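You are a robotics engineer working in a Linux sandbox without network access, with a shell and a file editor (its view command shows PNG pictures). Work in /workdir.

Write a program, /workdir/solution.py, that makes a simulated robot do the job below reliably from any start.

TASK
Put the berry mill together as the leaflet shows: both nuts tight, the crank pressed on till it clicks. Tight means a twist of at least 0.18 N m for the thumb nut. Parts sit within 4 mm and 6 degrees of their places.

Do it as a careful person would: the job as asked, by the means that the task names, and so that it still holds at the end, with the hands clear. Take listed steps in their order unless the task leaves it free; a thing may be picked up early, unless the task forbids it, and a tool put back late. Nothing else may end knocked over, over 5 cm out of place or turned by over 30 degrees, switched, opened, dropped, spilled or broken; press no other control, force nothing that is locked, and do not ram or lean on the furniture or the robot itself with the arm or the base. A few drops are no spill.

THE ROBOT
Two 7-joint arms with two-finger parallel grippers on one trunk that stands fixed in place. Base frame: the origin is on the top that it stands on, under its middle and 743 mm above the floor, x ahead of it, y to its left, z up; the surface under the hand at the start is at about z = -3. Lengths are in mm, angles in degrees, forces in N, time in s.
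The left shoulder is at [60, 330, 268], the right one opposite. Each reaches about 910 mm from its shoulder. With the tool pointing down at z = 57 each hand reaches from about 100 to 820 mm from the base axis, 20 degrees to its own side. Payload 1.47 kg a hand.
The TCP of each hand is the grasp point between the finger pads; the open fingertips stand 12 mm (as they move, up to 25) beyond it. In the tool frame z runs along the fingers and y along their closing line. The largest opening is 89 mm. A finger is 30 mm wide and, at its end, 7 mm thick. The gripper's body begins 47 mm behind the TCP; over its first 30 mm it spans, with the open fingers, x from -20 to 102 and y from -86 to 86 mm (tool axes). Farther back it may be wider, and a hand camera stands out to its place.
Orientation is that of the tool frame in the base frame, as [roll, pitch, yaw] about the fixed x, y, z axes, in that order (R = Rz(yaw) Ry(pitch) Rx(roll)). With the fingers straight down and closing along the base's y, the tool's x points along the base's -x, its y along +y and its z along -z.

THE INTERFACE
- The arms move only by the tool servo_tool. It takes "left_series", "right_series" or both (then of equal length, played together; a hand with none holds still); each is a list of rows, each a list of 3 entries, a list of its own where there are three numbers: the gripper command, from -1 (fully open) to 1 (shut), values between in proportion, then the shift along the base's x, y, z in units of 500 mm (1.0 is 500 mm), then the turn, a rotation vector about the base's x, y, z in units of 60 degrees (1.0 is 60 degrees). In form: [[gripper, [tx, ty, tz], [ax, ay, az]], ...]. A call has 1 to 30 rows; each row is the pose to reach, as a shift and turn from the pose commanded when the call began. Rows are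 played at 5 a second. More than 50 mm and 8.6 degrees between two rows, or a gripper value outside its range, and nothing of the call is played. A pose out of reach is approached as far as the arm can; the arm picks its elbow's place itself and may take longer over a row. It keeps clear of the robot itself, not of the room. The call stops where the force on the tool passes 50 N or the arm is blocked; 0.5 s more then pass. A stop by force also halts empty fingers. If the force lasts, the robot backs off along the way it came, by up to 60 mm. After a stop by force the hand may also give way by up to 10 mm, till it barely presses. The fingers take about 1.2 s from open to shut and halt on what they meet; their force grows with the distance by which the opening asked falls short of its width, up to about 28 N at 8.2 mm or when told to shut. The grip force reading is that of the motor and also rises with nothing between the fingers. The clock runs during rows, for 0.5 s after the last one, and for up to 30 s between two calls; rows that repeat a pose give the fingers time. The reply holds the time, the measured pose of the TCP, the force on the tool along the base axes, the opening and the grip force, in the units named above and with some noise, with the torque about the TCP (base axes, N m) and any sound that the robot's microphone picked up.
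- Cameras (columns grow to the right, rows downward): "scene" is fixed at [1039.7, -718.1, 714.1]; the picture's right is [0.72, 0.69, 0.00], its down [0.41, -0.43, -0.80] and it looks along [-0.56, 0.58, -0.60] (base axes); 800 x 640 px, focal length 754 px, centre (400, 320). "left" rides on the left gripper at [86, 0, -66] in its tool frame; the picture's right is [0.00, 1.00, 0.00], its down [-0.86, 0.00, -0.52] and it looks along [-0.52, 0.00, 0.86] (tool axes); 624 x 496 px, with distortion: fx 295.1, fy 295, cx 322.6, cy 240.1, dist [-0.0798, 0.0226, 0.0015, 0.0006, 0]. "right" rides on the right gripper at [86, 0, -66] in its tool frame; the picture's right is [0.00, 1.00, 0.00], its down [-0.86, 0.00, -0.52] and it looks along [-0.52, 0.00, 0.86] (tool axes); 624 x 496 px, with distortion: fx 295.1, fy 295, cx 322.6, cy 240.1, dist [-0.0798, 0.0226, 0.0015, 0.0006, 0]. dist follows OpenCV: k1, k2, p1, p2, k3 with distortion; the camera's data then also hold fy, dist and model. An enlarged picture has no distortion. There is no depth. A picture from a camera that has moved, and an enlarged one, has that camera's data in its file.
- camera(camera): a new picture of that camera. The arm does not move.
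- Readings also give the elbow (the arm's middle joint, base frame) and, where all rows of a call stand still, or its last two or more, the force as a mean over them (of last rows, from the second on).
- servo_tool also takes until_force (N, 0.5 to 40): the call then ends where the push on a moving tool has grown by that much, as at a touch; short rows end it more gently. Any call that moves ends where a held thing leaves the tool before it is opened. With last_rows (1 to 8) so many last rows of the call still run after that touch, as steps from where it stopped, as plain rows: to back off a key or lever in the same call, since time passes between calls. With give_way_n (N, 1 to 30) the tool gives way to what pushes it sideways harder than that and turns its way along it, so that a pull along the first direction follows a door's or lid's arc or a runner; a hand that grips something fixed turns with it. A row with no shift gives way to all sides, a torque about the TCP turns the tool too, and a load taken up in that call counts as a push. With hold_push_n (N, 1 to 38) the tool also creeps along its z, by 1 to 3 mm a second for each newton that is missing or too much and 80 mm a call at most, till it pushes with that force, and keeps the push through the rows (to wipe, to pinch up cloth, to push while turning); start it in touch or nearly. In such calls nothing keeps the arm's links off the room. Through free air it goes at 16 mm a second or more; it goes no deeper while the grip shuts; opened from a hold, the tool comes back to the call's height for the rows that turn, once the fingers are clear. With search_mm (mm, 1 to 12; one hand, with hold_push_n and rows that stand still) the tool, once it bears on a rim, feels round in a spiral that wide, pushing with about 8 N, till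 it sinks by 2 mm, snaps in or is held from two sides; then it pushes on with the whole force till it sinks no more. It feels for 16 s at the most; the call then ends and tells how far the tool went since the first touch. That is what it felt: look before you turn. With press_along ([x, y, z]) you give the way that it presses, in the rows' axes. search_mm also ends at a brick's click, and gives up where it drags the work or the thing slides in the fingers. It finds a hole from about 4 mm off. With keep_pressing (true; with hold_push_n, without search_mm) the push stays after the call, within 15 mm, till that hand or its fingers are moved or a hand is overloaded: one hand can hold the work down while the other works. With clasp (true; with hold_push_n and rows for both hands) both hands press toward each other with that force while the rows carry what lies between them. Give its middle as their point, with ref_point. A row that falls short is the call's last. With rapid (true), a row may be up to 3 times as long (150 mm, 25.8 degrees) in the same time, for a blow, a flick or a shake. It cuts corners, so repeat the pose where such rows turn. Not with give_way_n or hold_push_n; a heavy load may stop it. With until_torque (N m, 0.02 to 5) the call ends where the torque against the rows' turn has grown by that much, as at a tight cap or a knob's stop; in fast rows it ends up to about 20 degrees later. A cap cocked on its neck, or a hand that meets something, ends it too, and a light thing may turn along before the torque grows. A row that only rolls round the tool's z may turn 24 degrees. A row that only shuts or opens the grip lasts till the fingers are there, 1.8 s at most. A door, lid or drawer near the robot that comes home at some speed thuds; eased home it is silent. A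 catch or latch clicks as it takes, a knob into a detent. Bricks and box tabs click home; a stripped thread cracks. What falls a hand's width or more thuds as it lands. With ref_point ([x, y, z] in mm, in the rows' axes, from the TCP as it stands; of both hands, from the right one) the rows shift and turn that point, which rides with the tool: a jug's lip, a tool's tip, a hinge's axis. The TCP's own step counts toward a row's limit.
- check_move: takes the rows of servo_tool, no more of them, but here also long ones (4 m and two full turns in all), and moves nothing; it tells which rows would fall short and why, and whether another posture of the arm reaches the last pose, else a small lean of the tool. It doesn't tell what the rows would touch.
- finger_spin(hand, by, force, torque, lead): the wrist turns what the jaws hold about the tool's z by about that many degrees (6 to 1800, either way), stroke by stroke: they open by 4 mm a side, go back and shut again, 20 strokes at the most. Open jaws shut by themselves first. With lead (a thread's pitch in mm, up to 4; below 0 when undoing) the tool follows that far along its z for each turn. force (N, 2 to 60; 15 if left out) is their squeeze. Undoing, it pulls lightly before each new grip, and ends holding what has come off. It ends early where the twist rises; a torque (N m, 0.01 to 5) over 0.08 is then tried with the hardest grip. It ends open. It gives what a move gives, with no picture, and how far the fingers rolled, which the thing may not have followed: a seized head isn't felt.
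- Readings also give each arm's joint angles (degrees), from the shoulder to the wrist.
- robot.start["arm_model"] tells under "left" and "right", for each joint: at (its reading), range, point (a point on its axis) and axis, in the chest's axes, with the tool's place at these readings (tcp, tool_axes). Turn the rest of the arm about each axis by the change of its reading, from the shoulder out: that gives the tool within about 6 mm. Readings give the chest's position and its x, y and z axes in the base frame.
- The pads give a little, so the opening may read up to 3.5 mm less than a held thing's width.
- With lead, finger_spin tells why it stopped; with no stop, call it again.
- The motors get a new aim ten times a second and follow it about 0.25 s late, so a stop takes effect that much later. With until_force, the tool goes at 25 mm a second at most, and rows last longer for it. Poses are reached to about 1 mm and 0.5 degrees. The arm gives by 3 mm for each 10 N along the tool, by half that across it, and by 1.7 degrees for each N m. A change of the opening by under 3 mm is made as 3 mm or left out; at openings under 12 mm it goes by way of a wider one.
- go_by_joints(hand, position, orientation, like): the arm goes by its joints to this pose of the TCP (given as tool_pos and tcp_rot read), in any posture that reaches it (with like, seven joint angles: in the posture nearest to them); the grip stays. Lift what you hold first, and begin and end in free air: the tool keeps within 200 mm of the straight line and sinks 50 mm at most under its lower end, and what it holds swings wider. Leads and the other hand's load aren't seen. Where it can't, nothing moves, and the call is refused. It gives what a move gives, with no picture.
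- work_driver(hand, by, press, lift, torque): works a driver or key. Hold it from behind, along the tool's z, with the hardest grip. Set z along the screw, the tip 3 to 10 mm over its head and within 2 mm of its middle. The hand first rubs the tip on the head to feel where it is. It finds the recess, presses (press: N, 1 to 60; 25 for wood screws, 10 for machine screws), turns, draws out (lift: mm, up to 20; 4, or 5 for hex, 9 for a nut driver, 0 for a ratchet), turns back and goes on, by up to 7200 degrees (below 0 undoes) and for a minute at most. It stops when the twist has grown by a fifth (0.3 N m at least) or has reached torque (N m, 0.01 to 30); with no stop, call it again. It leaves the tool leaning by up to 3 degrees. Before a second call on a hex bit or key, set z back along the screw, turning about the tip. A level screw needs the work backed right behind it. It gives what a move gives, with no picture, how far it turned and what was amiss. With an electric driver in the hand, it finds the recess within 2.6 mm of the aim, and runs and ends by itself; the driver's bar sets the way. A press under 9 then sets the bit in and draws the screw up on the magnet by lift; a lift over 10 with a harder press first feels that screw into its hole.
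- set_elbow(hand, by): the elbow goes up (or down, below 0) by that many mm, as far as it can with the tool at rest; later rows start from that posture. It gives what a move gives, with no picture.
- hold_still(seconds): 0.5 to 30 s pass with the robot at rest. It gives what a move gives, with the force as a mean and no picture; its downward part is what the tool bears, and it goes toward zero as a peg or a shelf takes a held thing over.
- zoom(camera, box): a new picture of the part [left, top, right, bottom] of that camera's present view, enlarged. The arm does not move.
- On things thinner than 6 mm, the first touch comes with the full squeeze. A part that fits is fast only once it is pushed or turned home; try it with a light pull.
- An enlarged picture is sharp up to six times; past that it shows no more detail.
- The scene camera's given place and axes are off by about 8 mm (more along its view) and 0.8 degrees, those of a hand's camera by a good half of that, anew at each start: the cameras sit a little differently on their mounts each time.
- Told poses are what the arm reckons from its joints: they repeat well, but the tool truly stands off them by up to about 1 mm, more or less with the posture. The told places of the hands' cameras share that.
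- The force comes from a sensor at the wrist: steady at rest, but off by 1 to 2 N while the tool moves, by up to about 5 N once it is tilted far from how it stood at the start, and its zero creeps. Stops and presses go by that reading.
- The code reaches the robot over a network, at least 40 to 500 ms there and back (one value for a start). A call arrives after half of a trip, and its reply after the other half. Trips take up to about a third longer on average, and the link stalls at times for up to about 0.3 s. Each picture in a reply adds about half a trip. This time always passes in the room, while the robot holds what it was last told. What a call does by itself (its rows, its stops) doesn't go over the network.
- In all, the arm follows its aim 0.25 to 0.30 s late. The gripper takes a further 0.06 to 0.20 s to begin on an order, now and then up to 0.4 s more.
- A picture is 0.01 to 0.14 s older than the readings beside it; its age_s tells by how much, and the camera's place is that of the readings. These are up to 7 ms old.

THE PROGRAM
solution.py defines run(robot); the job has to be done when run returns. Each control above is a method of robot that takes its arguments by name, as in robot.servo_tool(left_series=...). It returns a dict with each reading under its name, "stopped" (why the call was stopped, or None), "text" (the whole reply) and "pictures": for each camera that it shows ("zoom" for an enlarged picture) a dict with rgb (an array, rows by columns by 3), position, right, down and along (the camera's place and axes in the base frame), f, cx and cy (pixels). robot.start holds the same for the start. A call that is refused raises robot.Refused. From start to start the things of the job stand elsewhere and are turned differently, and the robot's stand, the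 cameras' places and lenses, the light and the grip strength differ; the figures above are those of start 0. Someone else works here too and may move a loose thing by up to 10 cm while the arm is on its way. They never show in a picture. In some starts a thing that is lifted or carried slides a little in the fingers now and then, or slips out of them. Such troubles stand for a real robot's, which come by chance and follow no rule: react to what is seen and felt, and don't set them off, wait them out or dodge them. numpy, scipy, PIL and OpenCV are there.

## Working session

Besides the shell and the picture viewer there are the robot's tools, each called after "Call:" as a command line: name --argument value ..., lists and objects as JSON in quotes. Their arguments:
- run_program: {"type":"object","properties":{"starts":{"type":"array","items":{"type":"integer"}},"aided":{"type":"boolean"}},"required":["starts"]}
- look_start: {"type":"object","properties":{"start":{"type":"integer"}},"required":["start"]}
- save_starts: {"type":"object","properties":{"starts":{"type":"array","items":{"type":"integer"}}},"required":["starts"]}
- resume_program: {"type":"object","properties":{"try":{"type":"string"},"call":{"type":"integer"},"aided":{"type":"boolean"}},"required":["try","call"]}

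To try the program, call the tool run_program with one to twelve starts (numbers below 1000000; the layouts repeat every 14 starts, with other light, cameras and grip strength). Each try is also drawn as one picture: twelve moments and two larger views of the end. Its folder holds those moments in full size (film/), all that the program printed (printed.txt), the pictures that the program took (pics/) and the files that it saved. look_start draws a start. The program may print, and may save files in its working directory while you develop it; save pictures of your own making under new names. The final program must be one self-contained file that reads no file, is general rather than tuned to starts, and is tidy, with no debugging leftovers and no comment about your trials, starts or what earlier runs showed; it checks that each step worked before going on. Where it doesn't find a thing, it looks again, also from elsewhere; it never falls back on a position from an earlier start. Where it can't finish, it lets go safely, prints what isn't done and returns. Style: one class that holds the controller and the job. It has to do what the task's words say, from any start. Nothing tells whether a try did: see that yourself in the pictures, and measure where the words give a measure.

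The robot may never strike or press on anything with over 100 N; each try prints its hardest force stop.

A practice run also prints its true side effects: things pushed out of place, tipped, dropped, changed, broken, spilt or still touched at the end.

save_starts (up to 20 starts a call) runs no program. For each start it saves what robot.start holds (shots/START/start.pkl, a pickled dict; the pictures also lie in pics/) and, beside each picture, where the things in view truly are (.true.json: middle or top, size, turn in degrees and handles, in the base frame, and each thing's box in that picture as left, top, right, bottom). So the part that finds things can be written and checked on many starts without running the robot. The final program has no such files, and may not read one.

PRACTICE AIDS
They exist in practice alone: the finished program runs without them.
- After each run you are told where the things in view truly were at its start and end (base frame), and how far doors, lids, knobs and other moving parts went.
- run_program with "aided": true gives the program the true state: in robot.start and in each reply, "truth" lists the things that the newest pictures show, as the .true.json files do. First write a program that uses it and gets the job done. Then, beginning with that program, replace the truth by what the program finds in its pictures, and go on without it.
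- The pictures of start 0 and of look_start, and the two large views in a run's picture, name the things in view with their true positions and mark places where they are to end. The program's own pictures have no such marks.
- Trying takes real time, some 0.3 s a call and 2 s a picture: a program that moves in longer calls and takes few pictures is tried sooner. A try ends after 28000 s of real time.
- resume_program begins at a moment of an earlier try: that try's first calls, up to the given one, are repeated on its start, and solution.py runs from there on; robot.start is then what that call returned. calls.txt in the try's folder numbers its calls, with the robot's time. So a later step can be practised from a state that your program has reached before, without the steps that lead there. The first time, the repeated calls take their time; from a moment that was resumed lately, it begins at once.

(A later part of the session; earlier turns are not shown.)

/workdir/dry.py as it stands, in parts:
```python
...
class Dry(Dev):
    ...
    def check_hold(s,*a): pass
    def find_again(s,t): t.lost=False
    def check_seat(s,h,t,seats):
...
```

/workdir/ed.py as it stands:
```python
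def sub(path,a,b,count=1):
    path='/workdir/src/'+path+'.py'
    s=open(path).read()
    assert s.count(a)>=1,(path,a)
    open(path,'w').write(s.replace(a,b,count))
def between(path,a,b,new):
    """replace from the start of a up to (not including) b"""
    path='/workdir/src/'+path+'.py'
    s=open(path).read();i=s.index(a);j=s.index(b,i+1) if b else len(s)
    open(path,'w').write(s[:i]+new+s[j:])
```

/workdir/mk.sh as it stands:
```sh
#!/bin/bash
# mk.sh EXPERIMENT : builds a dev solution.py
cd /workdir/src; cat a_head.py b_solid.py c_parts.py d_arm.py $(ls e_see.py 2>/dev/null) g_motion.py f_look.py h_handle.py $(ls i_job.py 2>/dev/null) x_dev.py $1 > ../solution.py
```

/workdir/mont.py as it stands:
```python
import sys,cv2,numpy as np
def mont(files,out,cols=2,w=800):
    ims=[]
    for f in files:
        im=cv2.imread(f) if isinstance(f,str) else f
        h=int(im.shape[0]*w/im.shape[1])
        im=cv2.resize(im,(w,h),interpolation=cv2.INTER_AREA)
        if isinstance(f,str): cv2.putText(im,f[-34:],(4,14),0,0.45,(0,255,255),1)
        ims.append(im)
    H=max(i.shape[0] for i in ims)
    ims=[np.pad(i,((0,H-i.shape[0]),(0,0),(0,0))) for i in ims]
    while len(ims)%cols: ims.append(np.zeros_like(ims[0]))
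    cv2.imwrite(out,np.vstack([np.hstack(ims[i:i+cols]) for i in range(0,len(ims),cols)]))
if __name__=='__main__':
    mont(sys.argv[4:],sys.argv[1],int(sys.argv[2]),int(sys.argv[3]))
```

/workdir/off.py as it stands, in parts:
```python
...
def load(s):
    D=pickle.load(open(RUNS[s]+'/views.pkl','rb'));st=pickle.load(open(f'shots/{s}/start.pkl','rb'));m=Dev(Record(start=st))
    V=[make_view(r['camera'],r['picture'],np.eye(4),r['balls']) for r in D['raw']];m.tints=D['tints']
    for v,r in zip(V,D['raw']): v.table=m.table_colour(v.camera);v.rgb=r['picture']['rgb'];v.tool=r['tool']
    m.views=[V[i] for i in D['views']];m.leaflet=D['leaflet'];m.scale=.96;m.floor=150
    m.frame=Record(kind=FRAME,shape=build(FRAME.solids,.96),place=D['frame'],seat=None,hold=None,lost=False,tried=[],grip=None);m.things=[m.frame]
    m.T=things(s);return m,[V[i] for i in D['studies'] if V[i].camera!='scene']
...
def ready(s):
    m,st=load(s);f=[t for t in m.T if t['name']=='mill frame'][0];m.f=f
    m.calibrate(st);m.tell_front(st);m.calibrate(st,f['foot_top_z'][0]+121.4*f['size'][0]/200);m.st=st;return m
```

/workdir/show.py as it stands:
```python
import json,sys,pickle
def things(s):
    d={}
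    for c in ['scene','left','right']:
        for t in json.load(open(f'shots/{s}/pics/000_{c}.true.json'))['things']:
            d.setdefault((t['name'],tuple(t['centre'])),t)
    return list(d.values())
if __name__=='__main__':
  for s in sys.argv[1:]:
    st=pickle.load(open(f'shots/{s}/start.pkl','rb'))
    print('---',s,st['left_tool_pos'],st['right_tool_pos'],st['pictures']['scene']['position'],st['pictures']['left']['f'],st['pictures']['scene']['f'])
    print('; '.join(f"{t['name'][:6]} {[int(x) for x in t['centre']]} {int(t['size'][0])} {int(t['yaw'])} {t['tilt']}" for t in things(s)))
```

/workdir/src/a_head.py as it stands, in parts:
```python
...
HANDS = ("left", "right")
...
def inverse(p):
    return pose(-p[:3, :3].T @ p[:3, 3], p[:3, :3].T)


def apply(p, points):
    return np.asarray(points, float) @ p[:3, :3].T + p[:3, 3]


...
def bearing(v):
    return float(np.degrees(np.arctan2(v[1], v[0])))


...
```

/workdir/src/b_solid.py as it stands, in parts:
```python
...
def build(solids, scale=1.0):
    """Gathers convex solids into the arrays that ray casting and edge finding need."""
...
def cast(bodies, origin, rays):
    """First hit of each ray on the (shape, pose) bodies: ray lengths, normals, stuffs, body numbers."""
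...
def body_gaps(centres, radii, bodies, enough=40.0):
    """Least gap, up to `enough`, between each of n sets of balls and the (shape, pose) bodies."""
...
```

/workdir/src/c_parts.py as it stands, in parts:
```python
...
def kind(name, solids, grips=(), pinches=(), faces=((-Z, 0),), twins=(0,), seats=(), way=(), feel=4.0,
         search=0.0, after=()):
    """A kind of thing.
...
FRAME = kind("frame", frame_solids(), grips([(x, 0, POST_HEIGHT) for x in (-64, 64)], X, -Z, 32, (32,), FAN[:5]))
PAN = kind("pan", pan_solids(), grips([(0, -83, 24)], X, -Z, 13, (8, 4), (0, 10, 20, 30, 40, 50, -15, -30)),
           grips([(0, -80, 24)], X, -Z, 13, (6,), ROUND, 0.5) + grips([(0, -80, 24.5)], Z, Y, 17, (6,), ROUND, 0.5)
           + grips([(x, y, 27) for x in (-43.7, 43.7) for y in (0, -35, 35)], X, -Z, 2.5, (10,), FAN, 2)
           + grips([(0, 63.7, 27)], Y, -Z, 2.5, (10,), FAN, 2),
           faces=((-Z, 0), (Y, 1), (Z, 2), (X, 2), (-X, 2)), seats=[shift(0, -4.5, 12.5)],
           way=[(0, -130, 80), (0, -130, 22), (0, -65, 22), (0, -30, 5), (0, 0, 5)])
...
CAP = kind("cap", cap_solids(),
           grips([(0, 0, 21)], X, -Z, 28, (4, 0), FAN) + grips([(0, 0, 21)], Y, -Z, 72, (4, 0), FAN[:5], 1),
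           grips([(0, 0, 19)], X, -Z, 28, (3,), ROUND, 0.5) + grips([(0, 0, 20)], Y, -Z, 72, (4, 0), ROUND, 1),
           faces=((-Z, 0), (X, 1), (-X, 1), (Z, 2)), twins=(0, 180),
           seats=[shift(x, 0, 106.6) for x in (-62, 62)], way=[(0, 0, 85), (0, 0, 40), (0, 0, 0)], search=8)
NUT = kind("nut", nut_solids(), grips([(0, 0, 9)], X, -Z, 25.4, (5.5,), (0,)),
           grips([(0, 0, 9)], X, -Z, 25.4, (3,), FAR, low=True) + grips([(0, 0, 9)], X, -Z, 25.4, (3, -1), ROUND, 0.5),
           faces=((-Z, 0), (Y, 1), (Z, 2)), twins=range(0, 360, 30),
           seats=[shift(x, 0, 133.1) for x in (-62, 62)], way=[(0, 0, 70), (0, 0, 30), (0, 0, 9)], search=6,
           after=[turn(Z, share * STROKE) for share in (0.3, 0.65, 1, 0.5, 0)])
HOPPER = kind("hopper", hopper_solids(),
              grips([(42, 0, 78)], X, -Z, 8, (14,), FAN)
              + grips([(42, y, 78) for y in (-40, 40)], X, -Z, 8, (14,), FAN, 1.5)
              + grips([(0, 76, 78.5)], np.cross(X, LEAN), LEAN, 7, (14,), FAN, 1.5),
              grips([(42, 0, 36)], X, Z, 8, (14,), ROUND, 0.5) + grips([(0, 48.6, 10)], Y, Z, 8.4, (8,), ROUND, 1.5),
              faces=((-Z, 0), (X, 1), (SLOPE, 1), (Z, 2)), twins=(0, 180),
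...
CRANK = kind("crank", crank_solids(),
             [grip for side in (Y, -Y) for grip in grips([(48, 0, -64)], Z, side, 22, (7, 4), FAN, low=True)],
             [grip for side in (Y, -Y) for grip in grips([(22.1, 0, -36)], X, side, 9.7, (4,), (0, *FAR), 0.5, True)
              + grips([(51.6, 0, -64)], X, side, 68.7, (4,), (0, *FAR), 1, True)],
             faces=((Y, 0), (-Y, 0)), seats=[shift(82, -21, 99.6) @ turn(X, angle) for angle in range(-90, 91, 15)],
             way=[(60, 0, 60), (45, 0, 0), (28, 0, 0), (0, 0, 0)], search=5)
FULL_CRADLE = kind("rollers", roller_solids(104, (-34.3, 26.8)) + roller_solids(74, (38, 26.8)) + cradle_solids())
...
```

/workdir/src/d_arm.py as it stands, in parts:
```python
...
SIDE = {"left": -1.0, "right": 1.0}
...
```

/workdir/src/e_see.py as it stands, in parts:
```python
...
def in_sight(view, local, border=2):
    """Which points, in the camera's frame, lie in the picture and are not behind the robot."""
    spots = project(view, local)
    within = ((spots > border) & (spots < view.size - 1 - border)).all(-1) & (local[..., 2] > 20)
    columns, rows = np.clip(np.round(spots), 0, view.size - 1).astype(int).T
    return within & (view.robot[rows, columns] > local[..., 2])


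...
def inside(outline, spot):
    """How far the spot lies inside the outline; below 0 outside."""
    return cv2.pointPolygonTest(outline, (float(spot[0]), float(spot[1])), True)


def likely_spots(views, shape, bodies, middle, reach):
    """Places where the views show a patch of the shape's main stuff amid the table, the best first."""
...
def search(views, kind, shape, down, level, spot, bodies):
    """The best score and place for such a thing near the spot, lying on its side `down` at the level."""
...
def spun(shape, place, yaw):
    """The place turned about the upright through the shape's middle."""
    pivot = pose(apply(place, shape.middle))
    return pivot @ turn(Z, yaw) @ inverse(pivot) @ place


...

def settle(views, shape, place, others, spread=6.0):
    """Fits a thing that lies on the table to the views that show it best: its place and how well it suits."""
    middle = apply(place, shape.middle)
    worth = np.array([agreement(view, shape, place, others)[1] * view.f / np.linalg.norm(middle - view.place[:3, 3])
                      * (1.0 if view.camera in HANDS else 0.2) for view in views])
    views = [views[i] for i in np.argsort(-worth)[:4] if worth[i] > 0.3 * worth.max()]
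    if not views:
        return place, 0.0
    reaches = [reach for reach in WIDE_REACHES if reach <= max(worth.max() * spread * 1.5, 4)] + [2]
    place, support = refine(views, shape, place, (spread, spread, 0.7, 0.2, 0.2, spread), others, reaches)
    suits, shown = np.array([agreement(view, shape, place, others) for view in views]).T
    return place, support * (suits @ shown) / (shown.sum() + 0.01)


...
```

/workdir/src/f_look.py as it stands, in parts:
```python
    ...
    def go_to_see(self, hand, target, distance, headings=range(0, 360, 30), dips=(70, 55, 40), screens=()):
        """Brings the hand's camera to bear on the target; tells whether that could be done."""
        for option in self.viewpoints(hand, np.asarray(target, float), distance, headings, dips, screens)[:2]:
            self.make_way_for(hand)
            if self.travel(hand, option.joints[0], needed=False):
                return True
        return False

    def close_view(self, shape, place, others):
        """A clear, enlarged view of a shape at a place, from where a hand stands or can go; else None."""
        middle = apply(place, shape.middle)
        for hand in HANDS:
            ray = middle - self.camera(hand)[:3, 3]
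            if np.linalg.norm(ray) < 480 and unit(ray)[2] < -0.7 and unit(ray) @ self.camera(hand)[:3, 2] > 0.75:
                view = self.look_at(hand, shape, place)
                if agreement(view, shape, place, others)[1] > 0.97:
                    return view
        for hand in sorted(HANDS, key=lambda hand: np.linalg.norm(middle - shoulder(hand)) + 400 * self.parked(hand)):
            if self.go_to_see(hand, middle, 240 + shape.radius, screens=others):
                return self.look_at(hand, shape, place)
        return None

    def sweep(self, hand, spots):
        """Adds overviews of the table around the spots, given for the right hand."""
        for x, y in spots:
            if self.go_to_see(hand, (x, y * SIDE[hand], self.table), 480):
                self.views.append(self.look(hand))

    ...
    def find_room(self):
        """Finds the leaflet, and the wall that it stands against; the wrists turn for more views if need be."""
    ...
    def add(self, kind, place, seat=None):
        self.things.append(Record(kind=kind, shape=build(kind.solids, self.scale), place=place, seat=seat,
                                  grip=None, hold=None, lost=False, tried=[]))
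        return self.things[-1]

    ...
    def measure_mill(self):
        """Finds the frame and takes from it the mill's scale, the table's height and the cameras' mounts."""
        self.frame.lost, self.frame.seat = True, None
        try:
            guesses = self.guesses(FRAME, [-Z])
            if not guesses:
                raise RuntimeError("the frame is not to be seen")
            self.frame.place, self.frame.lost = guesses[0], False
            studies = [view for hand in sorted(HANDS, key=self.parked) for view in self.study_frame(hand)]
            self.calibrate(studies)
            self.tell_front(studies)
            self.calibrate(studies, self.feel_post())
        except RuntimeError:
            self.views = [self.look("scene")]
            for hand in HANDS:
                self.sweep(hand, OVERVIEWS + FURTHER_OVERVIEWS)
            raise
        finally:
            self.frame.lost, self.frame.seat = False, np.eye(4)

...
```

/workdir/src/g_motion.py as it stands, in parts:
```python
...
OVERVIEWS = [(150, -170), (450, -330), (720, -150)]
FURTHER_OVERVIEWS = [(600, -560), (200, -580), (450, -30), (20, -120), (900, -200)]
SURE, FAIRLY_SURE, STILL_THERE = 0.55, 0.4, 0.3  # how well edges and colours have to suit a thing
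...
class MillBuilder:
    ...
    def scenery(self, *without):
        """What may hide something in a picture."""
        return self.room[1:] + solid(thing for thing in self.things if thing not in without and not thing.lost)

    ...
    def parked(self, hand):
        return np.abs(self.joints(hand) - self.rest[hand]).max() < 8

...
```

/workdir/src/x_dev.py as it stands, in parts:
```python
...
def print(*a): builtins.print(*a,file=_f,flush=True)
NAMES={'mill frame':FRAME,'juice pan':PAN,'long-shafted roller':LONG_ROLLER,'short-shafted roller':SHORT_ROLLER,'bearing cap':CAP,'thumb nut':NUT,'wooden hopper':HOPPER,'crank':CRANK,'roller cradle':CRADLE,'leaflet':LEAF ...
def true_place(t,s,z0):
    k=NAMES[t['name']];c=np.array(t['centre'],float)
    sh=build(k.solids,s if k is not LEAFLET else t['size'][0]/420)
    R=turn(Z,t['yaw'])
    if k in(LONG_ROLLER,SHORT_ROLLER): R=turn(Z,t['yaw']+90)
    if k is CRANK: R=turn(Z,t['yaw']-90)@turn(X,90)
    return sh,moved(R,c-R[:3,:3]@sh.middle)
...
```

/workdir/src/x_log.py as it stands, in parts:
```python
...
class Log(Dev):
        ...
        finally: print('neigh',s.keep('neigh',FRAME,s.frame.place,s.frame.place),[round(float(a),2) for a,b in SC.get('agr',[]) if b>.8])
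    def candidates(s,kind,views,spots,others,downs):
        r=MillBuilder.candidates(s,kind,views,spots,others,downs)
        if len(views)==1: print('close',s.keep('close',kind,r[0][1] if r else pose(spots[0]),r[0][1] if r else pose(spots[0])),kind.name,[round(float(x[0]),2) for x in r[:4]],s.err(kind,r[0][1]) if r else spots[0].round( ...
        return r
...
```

```bash
cd /workdir && cat src/i_job.py; cat ed.py; cat off.py
```

```text
    # ------------------------------------------------ a site for the frame

    def strain(self, site, limit):
        """The cost of the hardest step with the frame at the site; inf if that is over the limit."""
        around = self.room + solid(thing for thing in self.things if thing.kind in dict(IN_CRADLE))
        parts = [next(thing for thing in self.things if thing.kind is kind) for kind, _ in STEPS]
        mill = [(self.frame.shape, site)] + [
            (part.shape, site @ self.sized(seats[len(seats) // 2])) for part, (_, seats) in zip(parts, STEPS)]
        hardest = 0.0
        for step in (0, *range(len(STEPS), 0, -1)):
            ways = (self.ways_to_press(site, mill + around) if step == len(STEPS)
                    else self.ways_to_fit(parts[step], STEPS[step][1], mill[:step + 1], around))
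            if not ways or ways[0].cost > limit:
                return np.inf
            hardest = max(hardest, ways[0].cost)
        return hardest

    def sweep_of(self, site):
        """The frame's base at places along its way to the site."""
        base = build([box((-100, 100), (-75, 75), (0, 120), BROWN)], self.scale)
        return [(base, blend(self.frame.place, site, share)) for share in np.linspace(1, 0, 7, endpoint=False)]

    def in_the_way(self, things, bodies, room):
        return [thing for thing in things for points in [apply(thing.place, skin(thing.shape))]
                if body_gaps(points[None], np.zeros(len(points)), bodies)[0] < room]

    def choose_site(self):
        """A place to which the frame is easily drawn and where the work is easily done, or None."""
        start, space = self.frame.place, build(WORK_SPACE, self.scale)
        fixed = self.room[1:] + solid(thing for thing in self.things if thing.kind is CRADLE)
        rim = skin(build([box((-100, 100), (-75, 75), (4, 5), BROWN)], self.scale))
        room = min(body_gaps(apply(start, rim)[None], np.zeros(len(rim)), fixed)[0] - 1, 15)
        sites = []
        for offset, yaw in itertools.product(plan_grid((0, 0, 0), 7, 50.0), range(-180, 180, 20)):
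            site = moved(start @ turn(Z, yaw), offset)
            if 250 < site[0, 3] < 750 and abs(site[1, 3]) < 400 and inside(self.outline, site[:3, 3]) > 150:
                swept = self.sweep_of(site)
                if body_gaps(carried(np.array([p for _, p in swept]), rim), np.zeros(len(rim)), fixed).min() > room:
                    sites.append((np.linalg.norm(offset) / 150 + abs(yaw) / 60, swept + [(space, site)]))
        best, least, spare = None, np.inf, 40
        for effort, swept in sorted(sites, key=lambda pair: pair[0]):
            site, effort = swept[-1][1], effort + 0.5 * len(self.in_the_way(self.loose(), swept, 8))
            if spare and least - effort > 1.5:
                total = effort + self.strain(site, min(least - effort, HARDEST - 1))
                spare -= best is not None
                if total < least:
                    best, least = site, total
            elif not spare:
                break
        return best

    def drag(self, site):
        """Draws the frame, which is too heavy to lift, toward the site by one of its walls."""
        frame, ways = self.frame, []
        distance, angle = apart(frame.place, site)
        for share, hand in itertools.product((1.0, 0.5), HANDS):
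            goal = blend(frame.place, site, share * min(1, 200 / (distance + 1), 60 / (angle + 1)))
            beyond = goal @ turn(Z, np.clip(gap(frame.place, goal)[5], -8, 8))
            places = [blend(frame.place, goal, part) for part in (0, 0.25, 0.5, 0.75)] + [beyond, goal]
            options = []
            for grip in FRAME.grips:
                hold = self.hold_of(grip)
                at = frame.place @ hold
                chain = [moved(at @ shift(z=-60), 50 * Z), at @ shift(z=-60), at @ shift(z=-25), at]
                chain += [moved(place @ hold, 4 * Z) for place in places] + [goal @ hold, goal @ hold @ shift(z=-70)]
                options.append(Record(thing=frame, grip=grip, goal=goal, chain=np.array(chain),
                                      opening=self.spread(grip, 26), cost=6 * (1 - share)))
            ways += self.free_ways(hand, options, self.bodies(frame))
        way = self.begin(cheapest(ways))
        self.reach_for(way)
        if not self.glide(way.hand, *way.chain[4:7], speed=70, wait=0):
            self.glide(way.hand, *way.chain[7:-1], speed=70)
        self.set_grip(way.hand, way.opening)
        self.way_out[way.hand] = [self.aim[way.hand] @ shift(z=-70)]
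        self.place_at(frame, self.tool(way.hand) @ inverse(self.hold_of(way.grip)))
        self.withdraw(way.hand)
        self.find_again(frame)

    def place_frame(self):
        """Sees to it that the frame stands where the hands can do every step."""
        site, space = None, build(WORK_SPACE, self.scale)
        for _ in range(10):
            if self.strain(self.frame.place, HARDEST) <= HARDEST:
                self.keep_clear = [(space, self.frame.place)]
                return
            if site is None or max(apart(site, self.frame.place)) < 6:
                site = self.choose_site()
            if site is None:
                break
            self.keep_clear = self.sweep_of(site) + [(space, site)]
            for thing in self.in_the_way(self.loose(), self.keep_clear[:-1], 14):
                if thing.kind not in dict(IN_CRADLE):
                    self.relay(thing, self.ways_to_fit(thing, thing.kind.seats, [(self.frame.shape, site)], self.room))
            self.drag(site)
        raise RuntimeError("the frame cannot be brought to a place where it can be worked on")

    # ---------------------------------------------------------- the steps

    def fetch(self, kind, seats):
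        """Picks up a part of the kind so that it can be fitted, moving it or others first if need be."""
        parts = [thing for thing in self.loose() if thing.kind is kind]
        for _ in range(5):
            puts = self.ways_to_fit_now(parts[0], seats, parts)
            ways = cheapest(way for part in parts for way in self.ways_to_fetch(part, part.place, puts))
            if ways:
                return self.take(ways)
            if not (puts and any(self.relay(part, puts) for part in sorted(parts, key=self.flips))):
                self.make_room(parts[0], None if puts else seats)
        raise RuntimeError(f"the {kind.name} cannot be picked up for fitting")

    def make_room(self, part, seats):
        """Moves away a loose thing that keeps the hands from the seats or, without seats, from the part."""
        def opens(without):
            if seats:
                return self.ways_to_fit_now(part, seats, without)
            return any(self.ways_to_take(hand, part, part.place, part.kind.pinches, without) for hand in HANDS)

        spot = (self.frame if seats else part).place[:3, 3]
        others = sorted((thing for thing in self.loose() if thing is not part),
                        key=lambda thing: np.linalg.norm(thing.place[:3, 3] - spot))
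        singly = (thing for thing in others if opens([thing]))
        jointly = (thing for count, thing in enumerate(others, 1) if opens(others[:count]))
        if not any(self.relay(thing) for thing in itertools.chain(singly, jointly)):
            raise RuntimeError(f"the hands cannot get at the {part.kind.name} or its seat")

    def insert(self, hand, seats):
        """Leads the held part into one of the seats, by sight and at the last by touch."""
        thing, kind = self.load[hand], self.load[hand].kind
        way = self.begin(self.ways_to_fit_now(thing, seats, hands=[hand], grips=[self.grip_in_use(thing)]))

        def sighted():
            self.sight(hand, self.frame, 3.0)
            self.check_hold(hand)
            return [self.frame.place @ self.sized(shift(*offset) @ way.path.seat) @ turn(Z, way.twin)
                    @ inverse(thing.hold) for offset in kind.way]

        def short():
            return (chain[-1] - self.unloaded(hand))[:3, 3] @ inward

        chain = sighted()
        for _ in range(3):
            self.way_out[hand] = [chain[0]]
            self.glide(hand, chain[1], speed=70)
            chain = sighted()
            inward = unit((chain[-1] - chain[-2])[:3, 3])
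            for step in range(1, len(chain) - 1):
                if self.glide(hand, chain[step], until_force=4):
                    break
                self.way_out[hand].insert(0, chain[step])
            else:
                self.glide(hand, moved(chain[-1], kind.feel * inward), speed=12, until_force=3)
                if kind.search and (short() > 3 or kind is NUT):
                    self.glide(hand, self.aim[hand], wait=3, hold_push_n=kind.search, search_mm=4,
                               press_along=inward.tolist())
                if short() < 3:
                    self.way_out[hand] = [self.aim[hand], *self.way_out[hand]]
                    return inward
            self.withdraw(hand)
        raise RuntimeError(f"the {kind.name} does not go into its seat")

    def tighten(self, hand):
        """Turns the held nut down its stud, stroke by stroke, till it is tight."""
        nut, start = self.load[hand], self.aim[hand]
        self.load[hand], nut.lost = None, True
        for _ in range(22):
            reply = self.call("finger_spin", hand=hand, by=STROKE, force=15, torque=NUT_TORQUE, lead=1.0)
            self.aim[hand], self.opening[hand] = self.tool(hand), self.width(hand)
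            self.way_out[hand] = [self.aim[hand] @ shift(z=-60)]
            if "torque asked for" in (reply["stopped"] or ""):
                self.load[hand], nut.lost = nut, False
                return
            back = moved(start, (self.aim[hand][2, 3] - start[2, 3]) * Z)
            self.glide(hand, back @ turn(Z, gap(np.eye(4), inverse(back) @ self.aim[hand])[5] / 2), back, speed=230)
        raise RuntimeError("the nut does not get tight")

    def fit(self, kind, seats):
        hand = self.fetch(kind, seats)
        thing, inward = self.load[hand], self.insert(hand, seats)
        if kind is PAN:
            self.glide(hand, moved(self.aim[hand], -0.7 * inward))
            self.glide(hand, moved(self.aim[hand], -9 * Z), speed=10, until_force=3)
        if kind is NUT:
            self.tighten(hand)
        self.release(hand)
        self.check_seat(hand, thing, seats)

    def press_crank(self):
        """Presses the crank on till it clicks, while the other hand holds the frame from the far side."""
        push = self.begin(self.ways_to_press(self.frame.place, self.bodies()))
        brace, axis = self.begin([push.brace], alone=False), self.frame.place[:3, 0]
        self.heard.clear()
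        for way, toward in ((brace, axis), (push, -axis)):
            self.way_out[way.hand] = [way.chain[1], way.chain[0]]
            self.glide(way.hand, way.chain[1] @ shift(z=-45))
            if self.glide(way.hand, way.chain[1], until_force=6):
                raise RuntimeError("the fingers do not get beside the mill")
            if not self.glide(way.hand, moved(way.chain[1], 24 * toward), speed=10, until_force=3):
                raise RuntimeError("the fingers do not meet the mill")
        for force in (8, 14, 20, 26, 32, 38, 38):
            if not self.clicked():
                self.glide(push.hand, self.aim[push.hand], wait=5, hold_push_n=force, press_along=(-axis).tolist())
        self.withdraw(push.hand)
        self.withdraw(brace.hand)
        if not self.clicked():
            raise RuntimeError("the crank has not clicked")

    def clicked(self):
        return any(word in sound for sound in self.heard for word in ("snap", "click"))

    # ------------------------------------------------------ the whole job

    def free_hands(self):
        for hand in HANDS:
            self.withdraw(hand)
            if self.load[hand]:
                self.set_down(hand)

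    def persist(self, step, *arguments, attempts=8):
        """Does a step; after a mishap, frees the hands, finds what was lost and tries again."""
        for attempt in range(attempts):
            try:
                self.free_hands()
                for thing in self.things:
                    if thing.lost:
                        self.find_again(thing)
                return step(*arguments)
            except (RuntimeError, self.robot.Refused) as mishap:
                print(f"Trouble: {mishap}.")
        raise RuntimeError("a step keeps failing")

    def stand_clear(self):
        for hand in self.rest:
            self.travel(hand, self.rest[hand])

    def build_mill(self):
        to_do = [kind.name for kind, _ in STEPS] + ["pressing the crank on"]
        try:
            self.survey()
            self.persist(self.place_frame, attempts=4)
            for kind, seats in STEPS:
                self.persist(self.fit, kind, seats)
                to_do.pop(0)
            self.persist(self.press_crank, attempts=3)
            to_do.pop(0)
        except (RuntimeError, self.robot.Refused) as trouble:
            print(f"Giving up: {trouble}.")
        for last_step in (self.free_hands, self.free_hands, self.stand_clear):
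            with contextlib.suppress(RuntimeError, self.robot.Refused):
                last_step()
        print("Not done: " + ", ".join(to_do) + "." if to_do else "The mill is put together.")
def sub(path,a,b,count=1):
    path='/workdir/src/'+path+'.py'
    s=open(path).read()
    assert s.count(a)>=1,(path,a)
    open(path,'w').write(s.replace(a,b,count))
def between(path,a,b,new):
    """replace from the start of a up to (not including) b"""
    path='/workdir/src/'+path+'.py'
    s=open(path).read();i=s.index(a);j=s.index(b,i+1) if b else len(s)
    open(path,'w').write(s[:i]+new+s[j:])
exec(open('solution.py').read())
from show import things
import sys,glob
RUNS={s:f'runs/022_start{s}' for s in (14,1,4,5,6,7,10,11,12,13)}|{s:f'runs/020_start{s}' for s in (0,2,3,8,9)}
def load(s):
    D=pickle.load(open(RUNS[s]+'/views.pkl','rb'));st=pickle.load(open(f'shots/{s}/start.pkl','rb'));m=Dev(Record(start=st))
    V=[make_view(r['camera'],r['picture'],np.eye(4),r['balls']) for r in D['raw']];m.tints=D['tints']
    for v,r in zip(V,D['raw']): v.table=m.table_colour(v.camera);v.rgb=r['picture']['rgb'];v.tool=r['tool']
    m.views=[V[i] for i in D['views']];m.leaflet=D['leaflet'];m.scale=.96;m.floor=150
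    m.frame=Record(kind=FRAME,shape=build(FRAME.solids,.96),place=D['frame'],seat=None,hold=None,lost=False,tried=[],grip=None);m.things=[m.frame]
    m.T=things(s);return m,[V[i] for i in D['studies'] if V[i].camera!='scene']
def draw(v,bodies,crop=None):
    im=np.sqrt(v.rgb[...,::-1]*255.).astype(np.uint8).copy()
    for sh,p in bodies:
        loc=inverse(v.place)@p;pts,n=edge_points(v,sh,loc,[b for b in bodies if b[1] is not p],3.)
        for q in project(v,apply(loc,pts)): cv2.circle(im,(int(q[0]*8),int(q[1]*8)),5,(0,255,255),-1,shift=3)
    return im
def ready(s):
    m,st=load(s);f=[t for t in m.T if t['name']=='mill frame'][0];m.f=f
    m.calibrate(st);m.tell_front(st);m.calibrate(st,f['foot_top_z'][0]+121.4*f['size'][0]/200);m.st=st;return m
```

```bash
cd /workdir && cat > /tmp/e.py <<'EOF'
from ed import *
between('f_look','    def candidates(','    def find_again(','''    def candidates(self, kind, views, spots, others, faces):
        """Places on the table, at the spots, where such a thing may lie: (rating, place), the best first."""
        shape, found = build(kind.solids, self.scale), []
        for spot, (down, flips) in itertools.product(spots, faces):
            score, place = search(views, kind, shape, down, self.table, spot, others)
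            for yaw in (0, 180)[:2 if len(kind.twins) == 1 else 1] if score > 0.25 else ():
                fitted, rating = settle(views, shape, spun(shape, place, yaw), others)
                found.append((rating * score ** 0.3 * (0.8 if flips else 1), fitted))
        return sorted(found, key=lambda pair: -pair[0])

    def guesses(self, kind, faces, refuted=()):
        """Places where the overviews show something like a thing of the kind, one for each spot, the best first."""
        shape, others, found = build(kind.solids, self.scale), self.scenery(), []
        level = self.table + shape.middle[2] - shape.corners[:, 2].min()
        for spot in likely_spots(self.views, shape, others, (400, 0, level), 800):
            room = body_gaps(spot[None, None], [0.0], others)[0]
            if (len(found) < 7 and inside(self.outline, spot) > 0 and room > 6
                    and all(np.linalg.norm(spot - each) > 20 for each in refuted)):
                rated = [(rating * min(1, 0.4 + room / 40), place) for view in nearest_views(self.views, spot, others)
                         for rating, place in self.candidates(kind, [view], [spot], others, faces)]
                found.append(max(rated, key=lambda pair: pair[0], default=(0.0, None)))
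        return [place for rating, place in sorted(found, key=lambda pair: -pair[0]) if rating > 0]

    def find(self, kind, near=None):
        """The place of a thing of the kind that is not yet known, made sure of in a close view."""
        shape, upright = build(kind.solids, self.scale), [face for face in kind.faces if not face[1]]
        sweeps = [(hand, [(x, y * SIDE[hand])]) for x, y in ([] if near is None else [near[:2]]) for hand in HANDS]
        sweeps += [(hand, spots) for spots in (OVERVIEWS, FURTHER_OVERVIEWS) for hand in HANDS]
        best, refuted = (FAIRLY_SURE, None), []
        for hand, spots in [(None, [])] + sorted(sweeps[:2], key=lambda sweep: self.parked(sweep[0])) + sweeps[2:]:
            self.sweep(hand, spots)
            for guess in self.guesses(kind, upright if near is None and hand is None else kind.faces, refuted)[:3]:
                middle, others = apply(guess, shape.middle), self.scenery()
                refuted.append(middle)
                view = self.close_view(shape, guess, others)
                for rating, place in self.candidates(kind, [view], [middle], others, kind.faces)[:1] if view else ():
                    if rating > SURE:
                        return place
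                    best = max(best, (rating, place), key=lambda pair: pair[0])
            if best[1] is not None and hand:
                return best[1]
        raise RuntimeError(f"the {kind.name} is not to be seen")

''')
sub('f_look','''            if self.go_to_see(hand, middle, 240 + shape.radius, screens=others):
                return''','''            if any(self.go_to_see(hand, middle, away + shape.radius, screens=others) for away in (240, 300, 380)):
                return''')
sub('e_see','''



def settle(''','''

def nearest_views(views, spot, bodies):
    """The two views that show the spot largest, those of the hands before the fixed camera's."""
    clear = [view for view in views if in_sight(view, apply(inverse(view.place), [spot]), 8)[0]
             and cast(bodies, view.place[:3, 3], (spot - view.place[:3, 3])[None])[0][0] > 1]
    return sorted(clear, key=lambda view: (view.camera not in HANDS, np.linalg.norm(spot - view.place[:3, 3])))[:2]


def settle(''')
sub('f_look','self.guesses(FRAME, [-Z])','self.guesses(FRAME, FRAME.faces)')
EOF
PYTHONPATH=/workdir python /tmp/e.py; cat t20.py t21.py; cat dry.py
```

```text
exec(open('off.py').read())
for s in map(int,sys.argv[1:]):
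    m=ready(s);m.find_room()
    for t in m.T:
        k=NAMES[t['name']]
        if k not in(NUT,FRAME,LEAFLET): m.add(k,true_place(t,m.scale,0)[1])
    N=np.array([t['centre'] for t in m.T if t['name']=='thumb nut'])
    shape,others=build(NUT.solids,m.scale),m.scenery();level=m.table+shape.middle[2]
    sp=likely_spots(m.views,shape,others,(400,0,level),800)
    print(s,len(sp),[(int(np.linalg.norm(N-p,axis=1).min()),int(inside(m.outline,p)),int(body_gaps(p[None,None],[0.],others)[0])) for p in sp[:12]])
    sp=[p for p in sp if inside(m.outline,p)>0 and body_gaps(p[None,None],[0.],others)[0]>6]
    print('   ',[(int(np.linalg.norm(N-p,axis=1).min()),round(search(m.views,NUT,shape,-Z,m.table,p,others)[0],2),[round(float(x[0]),2) for x in m.candidates(NUT,m.views,[p],others,[-Z])]) for p in sp[:7]])
exec(open('off.py').read())
from mont import mont
ims=[]
for s in map(int,sys.argv[1:]):
    m=ready(s);m.find_room()
    for t in m.T:
        k=NAMES[t['name']]
        if k not in(NUT,FRAME,LEAFLET): m.add(k,true_place(t,m.scale,0)[1])
    for t in m.T:
      if t['name']=='thumb nut':
        sh,p=true_place(t,m.scale,0);out=[];V=[v for v in m.views if agreement(v,sh,p,m.scenery())[1]>.9 and v.camera!='scene']
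        V.sort(key=lambda v:np.linalg.norm(v.place[:3,3]-p[:3,3]))
        for v in V[:3]:
            q,sup=refine([v],sh,p,(4,4,.5,.1,.1,.1),m.scenery(),(4,3,2));a=agreement(v,sh,q)[0];c=project(v,apply(inverse(v.place),apply(q,(8,0,15))))
            out.append((round(sup,2),round(float(a),2),(pick(v.tint,c[None])[0]-v.table).round(2).tolist()))
            im=cv2.getRectSubPix(v.rgb[...,::-1].copy(),(50,40),tuple(map(float,c)));im=cv2.resize(im,(200,160));cv2.putText(im,f'{s} {sup:.2f} {a:.2f}',(2,15),0,.5,(0,255,255),1);ims.append(im)
        print(s,[(float(a),b,np.round(c,2).tolist()) for a,b,c in out])
mont(ims,'v/a.png',6,200)
import sys,pickle,time
exec(open('solution.py').read())
from show import things
ROOMS=pickle.load(open('rooms.pkl','rb'))
class Refused(Exception): pass
class Fake:
    Refused=Refused
    def __init__(s,st):
        s.start=st;s.q={h:np.array(st[h+'_joint angles']) for h in HANDS};s.w={h:89. for h in HANDS};s.n=0;s.t=0
        st.update(s.state())
    def state(s,stop=None,text=''):
        d=dict(stopped=stop,text=text);s.n+=1
        for h in HANDS:
            T=forward(h,s.q[h])[0]
            d.update({h+'_tool_pos':T[:3,3].tolist(),h+'_tcp_rot':Rotation.from_matrix(T[:3,:3]).as_euler('xyz',degrees=True).tolist(),h+'_joint angles':s.q[h].tolist(),h+'_grip_width':s.w[h],h+'_force':[0,0,0]})
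        return d
    def go_by_joints(s,hand,position,orientation,like): s.t+=1+np.abs(s.q[hand]-like).max()/40;s.q[hand]=np.array(like);return s.state()
    def servo_tool(s,**k):
        h='left' if 'left_series' in k else 'right';rows=k[h+'_series'];assert 1<=len(rows)<=30;T0=s.m.aim[h];last=np.zeros(6)
        for g,t,a in rows:
            st=np.r_[np.array(t)*500,np.array(a)*60];assert np.linalg.norm((st-last)[:3])<=50 and apart(nudge(st),nudge(last))[1]<=8.6,(st,last);last=st
            T=pose(T0[:3,3]+st[:3],nudge(st)[:3,:3]@T0[:3,:3]);q,ok=solve_joints(h,T[None],s.q[h][None]);s.q[h]=q[0]
        if not ok[0]: print('  SHORT',h,apart(forward(h,q)[0],T),q.round())
        s.t+=len(rows)*.2+.5
        s.w[h]=(1-g)/2*89
        if g==1 and s.m.gw: s.w[h]=s.m.gw
        return s.state('touch' if k.get('until_force')==3 and s.m.touch else None,'heard: snap' if 'hold_push_n' in k and 'search_mm' not in k else '')
    def finger_spin(s,hand,by,**k):
        s.k=getattr(s,'k',0)+1
        for a in (.3,.3,.4):
            q,ok=solve_joints(hand,(forward(hand,s.q[hand])[0]@turn(Z,by*a))[None],s.q[hand][None]);s.q[hand]=q[0]
            if not ok[0]: print('  SHORT spin')
        return s.state('torque asked for' if s.k%2==0 else None)
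class Dry(Dev):
    gw=0;touch=False
    def call(s,c,**k): return MillBuilder.call(s,c,**k)
    def survey(s):
        s.truth(things(s.no));R=ROOMS[s.no%14 or 14];s.things=[t for t in s.things if t.kind is not LEAFLET]
        s.outline,s.wall=R['outline'],R['wall'];s.room=fixtures(s.table)+[(build(LEAFLET.solids,R['ls']),R['leaf']),(build([box((-3000,3000),(R['wallbox'],900),(-5,2000),WHITE)]),s.wall)]
        for h in HANDS: s.choose_rest(h)
        s.floor=s.table+105
    def sight(s,*a): pass
    def check_neighbours(s,*a): pass
    def check_hold(s,*a): pass
    def find_again(s,t): t.lost=False
    def check_seat(s,h,t,seats):
        t.seat=min(seats,key=lambda q:sum(apart(s.frame.place@s.sized(q),t.place)));t.place=s.frame.place@s.sized(t.seat)
    def reach_for(s,w):
        s.gw=w.grip.width*s.scale;MillBuilder.reach_for(s,w);s.say(f'{w.thing.kind.name[:4]}:{w.hand[0]}{w.cost:.1f}')
    def lay(s,w): s.say(f'LAY{w.path.places[-1][:2,3].round().astype(int)}');MillBuilder.lay(s,w)
    def choose_site(s):
        r=MillBuilder.choose_site(s);s.say(f'SITE {s.frame.place[:2,3].round()},{bearing(s.frame.place[:3,0]):.0f}->'+(f'{r[:2,3].round()},{bearing(r[:3,0]):.0f}' if r is not None else 'none'));return r
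    def press_crank(s): s.gw=0;s.touch=True;MillBuilder.press_crank(s)
    def say(s,x): builtins.print(x,f'({time.time()-s.t0:.0f})',end=' ',flush=True)
if __name__=='__main__':
  for no in map(int,sys.argv[1:]):
    r=Fake(pickle.load(open(f'shots/{no}/start.pkl','rb')));m=Dry(r);r.m=m;m.no=no;m.t0=time.time();m.say(f'== {no}')
    m.build_mill();print('   calls',r.n,'robot time',int(r.t),'cpu',int(time.time()-m.t0))
```

```bash
cd /workdir && export OMP_NUM_THREADS=1 OPENBLAS_NUM_THREADS=1 && ./mk.sh x0.py && cat > t22.py <<'EOF'
exec(open('off.py').read())
for s in map(int,sys.argv[1:]):
    m,st=load(s);out=[];t0=time.time()
    m.things=[];m.find_room();m.things=[m.frame];m.frame.lost=True
    f=[t for t in m.T if t['name']=='mill frame'][0]
    g=m.guesses(FRAME,FRAME.faces);out.append(('fr',[(int(np.linalg.norm(p[:2,3]-f['centre'][:2])),int((bearing(p[:3,0])-f['yaw']+90)%180-90)) for p in g[:1]]))
    m=ready(s);m.find_room();t0=time.time()
    for kind,name in ((HOPPER,'wooden hopper'),(PAN,'juice pan'),(FULL_CRADLE,'roller cradle'),(CRANK,'crank'),(CAP,'bearing cap'),(CAP,'bearing cap'),(NUT,'thumb nut'),(NUT,'thumb nut')):
        T=[t for t in m.T if t['name']==name and 'used' not in t];sh=build(kind.solids,m.scale)
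        if not T: continue
        g=m.guesses(kind,[f for f in kind.faces if not f[1]])
        d=[min(np.linalg.norm(apply(p,sh.middle)[:2]-t['centre'][:2]) for t in T) for p in g]
        out.append((kind.name[:3],[int(x) for x in d[:3]]))
        t=min(T,key=lambda t:np.linalg.norm(g[0][:2,3]-t['centre'][:2])) if g else T[0];t['used']=1
        for u in ([t] if kind is not FULL_CRADLE else [u for u in m.T if 'roller' in u['name']]): m.add(NAMES[u['name']],true_place(u,m.scale,0)[1])
    print(s,' '.join(f'{a}{b}' for a,b in out),'%.0fs'%(time.time()-t0))
EOF
(python t22.py 14 1 2 3 4 5 6 > /tmp/a.txt 2>&1 &  python t22.py 7 8 9 10 11 12 13 > /tmp/b.txt 2>&1; wait); cat /tmp/a.txt /tmp/b.txt
```

```text
14 fr[(1, 1)] hop[0, 681] pan[1, 618, 463] rol[13, 666, 600] cra[1, 470, 479] cap[0, 1, 419] cap[1, 736, 714] nut[1, 1, 205] nut[1, 226, 205] 14s
1 fr[(3, -1)] hop[1, 725, 376] pan[3, 507, 284] rol[15, 396] cra[2, 178, 469] cap[0, 1, 309] cap[1, 309, 656] nut[1, 2, 274] nut[2, 419, 594] 13s
2 fr[(6, 0)] hop[1, 633, 1130] pan[27, 954, 335] cra[1, 535, 413] cap[0, 1, 178] cap[1, 178, 109] nut[2, 1, 569] nut[1, 569, 435] 11s
3 fr[(1, 0)] hop[2, 1164, 364] pan[7, 865, 275] rol[14, 438, 1030] cra[6, 493, 176] cap[5, 3, 818] cap[3, 818, 834] nut[5, 2, 763] nut[2, 980, 970] 13s
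4 fr[(6, 0)] hop[0, 731, 377] pan[0, 548, 356] rol[9, 1023, 784] cra[0, 519, 544] cap[0, 1, 868] cap[1, 868, 841] nut[2, 2, 391] nut[2, 391, 391] 12s
5 fr[(7, 0)] hop[0, 1175, 723] pan[0, 830, 493] rol[14, 469, 660] cra[1, 194, 464] cap[0, 0, 691] cap[0, 691, 664] nut[1, 0, 282] nut[0, 403, 204] 12s
6 fr[(5, 0)] hop[0, 1277, 1242] pan[4, 867, 425] rol[14] cra[1, 348, 505] cap[2, 3, 309] cap[3, 733, 1010] nut[2, 2, 687] nut[2, 687, 206] 12s
7 fr[(5, 0)] hop[0, 623, 1079] pan[0, 810, 795] rol[16, 546, 223] cra[0, 372, 404] cap[1, 0, 758] cap[0, 758, 743] nut[1, 1, 329] nut[1, 329, 564] 14s
8 fr[(5, 0)] hop[25, 1071, 604] pan[15, 740, 335] rol[29, 921, 1052] cra[15, 179, 929] cap[10, 13, 366] cap[13, 786, 587] nut[3, 9, 429] nut[9, 429, 674] 13s
9 fr[(6, 0)] hop[1, 717, 1210] pan[0, 1073, 729] cra[1, 571, 1038] cap[0, 0, 903] cap[0, 988, 143] nut[0, 1, 477] nut[1, 477, 450] 11s
10 fr[(4, 0)] hop[0, 398, 965] pan[2, 1100, 501] rol[15, 724] cra[1, 441, 460] cap[0, 0, 939] cap[0, 945, 881] nut[0, 0, 194] nut[0, 536, 887] 13s
11 fr[(3, 1)] hop[1, 709, 981] pan[0, 756, 768] rol[13, 438, 281] cra[1, 526, 652] cap[1, 1, 974] cap[1, 974, 1068] nut[0, 1, 195] nut[1, 556, 431] 14s
12 fr[(3, 0)] hop[1, 692] pan[0, 871, 881] rol[14, 1008] cra[1, 487, 492] cap[0, 1, 273] cap[1, 273, 1064] nut[1, 1, 262] nut[1, 337, 353] 12s
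13 fr[(3, 0)] hop[2, 737, 97] pan[1, 540, 350] rol[15, 1078, 386] cra[0, 529, 857] cap[0, 1, 797] cap[1, 1107, 1128] nut[1, 0, 473] nut[0, 473, 463] 13s
```

```bash
cd /workdir && ./mk.sh x_log.py && python -c "import ast;ast.parse(open('solution.py').read())"
```

```text
(no output)
```

Call:
run_program --starts '[4,6]' --aided true

```text
start 4: the program ran to its end; ended at 915 s after 382 calls; force stops 0; side effects: none; picture: runs/024_start4/film.png
truly, at the start (base frame, mm): mill frame middle [390.0, -177.0, 69.0], turned 30.0 degrees; juice pan middle [418.0, -416.0, 16.0], turned -27.0 degrees; long-shafted roller middle [140.0, -88.0, 25.0], turned -114.0 degrees; short-shafted roller middle [155.0, -17.0, 25.0], turned -114.0 degrees; bearing cap middle [317.0, 168.0, 13.0], turned -113.0 degrees; bearing cap middle [271.0, -2.0, 13.0], turned 38.0 degrees; wooden hopper middle [565.0, -656.0, 43.0], turned -133.0 degrees; thumb nut middle [292.0, 54.0, 7.0], turned -59.0 degrees; thumb nut middle [218.0, 144.0, 7.0], turned -16.0 degrees; crank middle [511.0, -287.0, 10.0], turned -54.0 degrees; leaflet middle [648.0, -6.0, 129.0], turned -45.0 degrees; roller cradle middle [140.0, -51.0, 9.0], turned -24.0 degrees
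truly, at the end (base frame, mm): mill frame middle [390.0, -177.0, 69.0], turned 31.0 degrees; juice pan middle [398.0, -194.0, 31.0], turned 31.0 degrees; long-shafted roller middle [412.0, -188.0, 97.0], turned -59.0 degrees; short-shafted roller middle [381.0, -159.0, 97.0], turned 120.0 degrees; bearing cap middle [443.0, -147.0, 117.0], turned -149.0 degrees; bearing cap middle [339.0, -208.0, 117.0], turned 31.0 degrees; wooden hopper middle [390.0, -177.0, 141.0], turned 31.0 degrees; thumb nut middle [338.0, -208.0, 138.0], turned 27.0 degrees; crank middle [511.0, -130.0, 62.0], turned -145.0 degrees

start 6: the program ran to its end; ended at 1931 s after 889 calls; force stops 0; side effects: none; picture: runs/024_start6/film.png
truly, at the start (base frame, mm): mill frame middle [319.0, 249.0, 61.0], turned 177.0 degrees; juice pan middle [176.0, -64.0, 8.0], turned -81.0 degrees; long-shafted roller middle [215.0, 503.0, 17.0], turned 167.0 degrees; short-shafted roller middle [288.0, 501.0, 17.0], turned 167.0 degrees; bearing cap middle [552.0, 439.0, 4.0], turned -122.0 degrees; bearing cap middle [101.0, 147.0, 4.0], turned -169.0 degrees; wooden hopper middle [427.0, -263.0, 35.0], turned 88.0 degrees; thumb nut middle [312.0, 390.0, -1.0], turned -174.0 degrees; thumb nut middle [410.0, 447.0, -1.0], turned 15.0 degrees; crank middle [383.0, -45.0, 1.0], turned -59.0 degrees; leaflet middle [568.0, 132.0, 131.0], turned -87.0 degrees; roller cradle middle [251.0, 509.0, 0.0], turned -103.0 degrees
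truly, at the end (base frame, mm): mill frame middle [319.0, 249.0, 61.0], turned 177.0 degrees; juice pan middle [320.0, 266.0, 23.0], turned 176.0 degrees; long-shafted roller middle [215.0, 503.0, 17.0], turned 167.0 degrees; short-shafted roller middle [288.0, 501.0, 17.0], turned 167.0 degrees; bearing cap middle [552.0, 439.0, 4.0], turned -122.0 degrees; bearing cap middle [101.0, 147.0, 4.0], turned -169.0 degrees; wooden hopper middle [427.0, -263.0, 35.0], turned 88.0 degrees; thumb nut middle [312.0, 390.0, -1.0], turned -174.0 degrees; thumb nut middle [410.0, 447.0, -1.0], turned 15.0 degrees; crank middle [383.0, -45.0, 1.0], turned -59.0 degrees; roller cradle middle [251.0, 509.0, 0.0], turned -103.0 degrees
```

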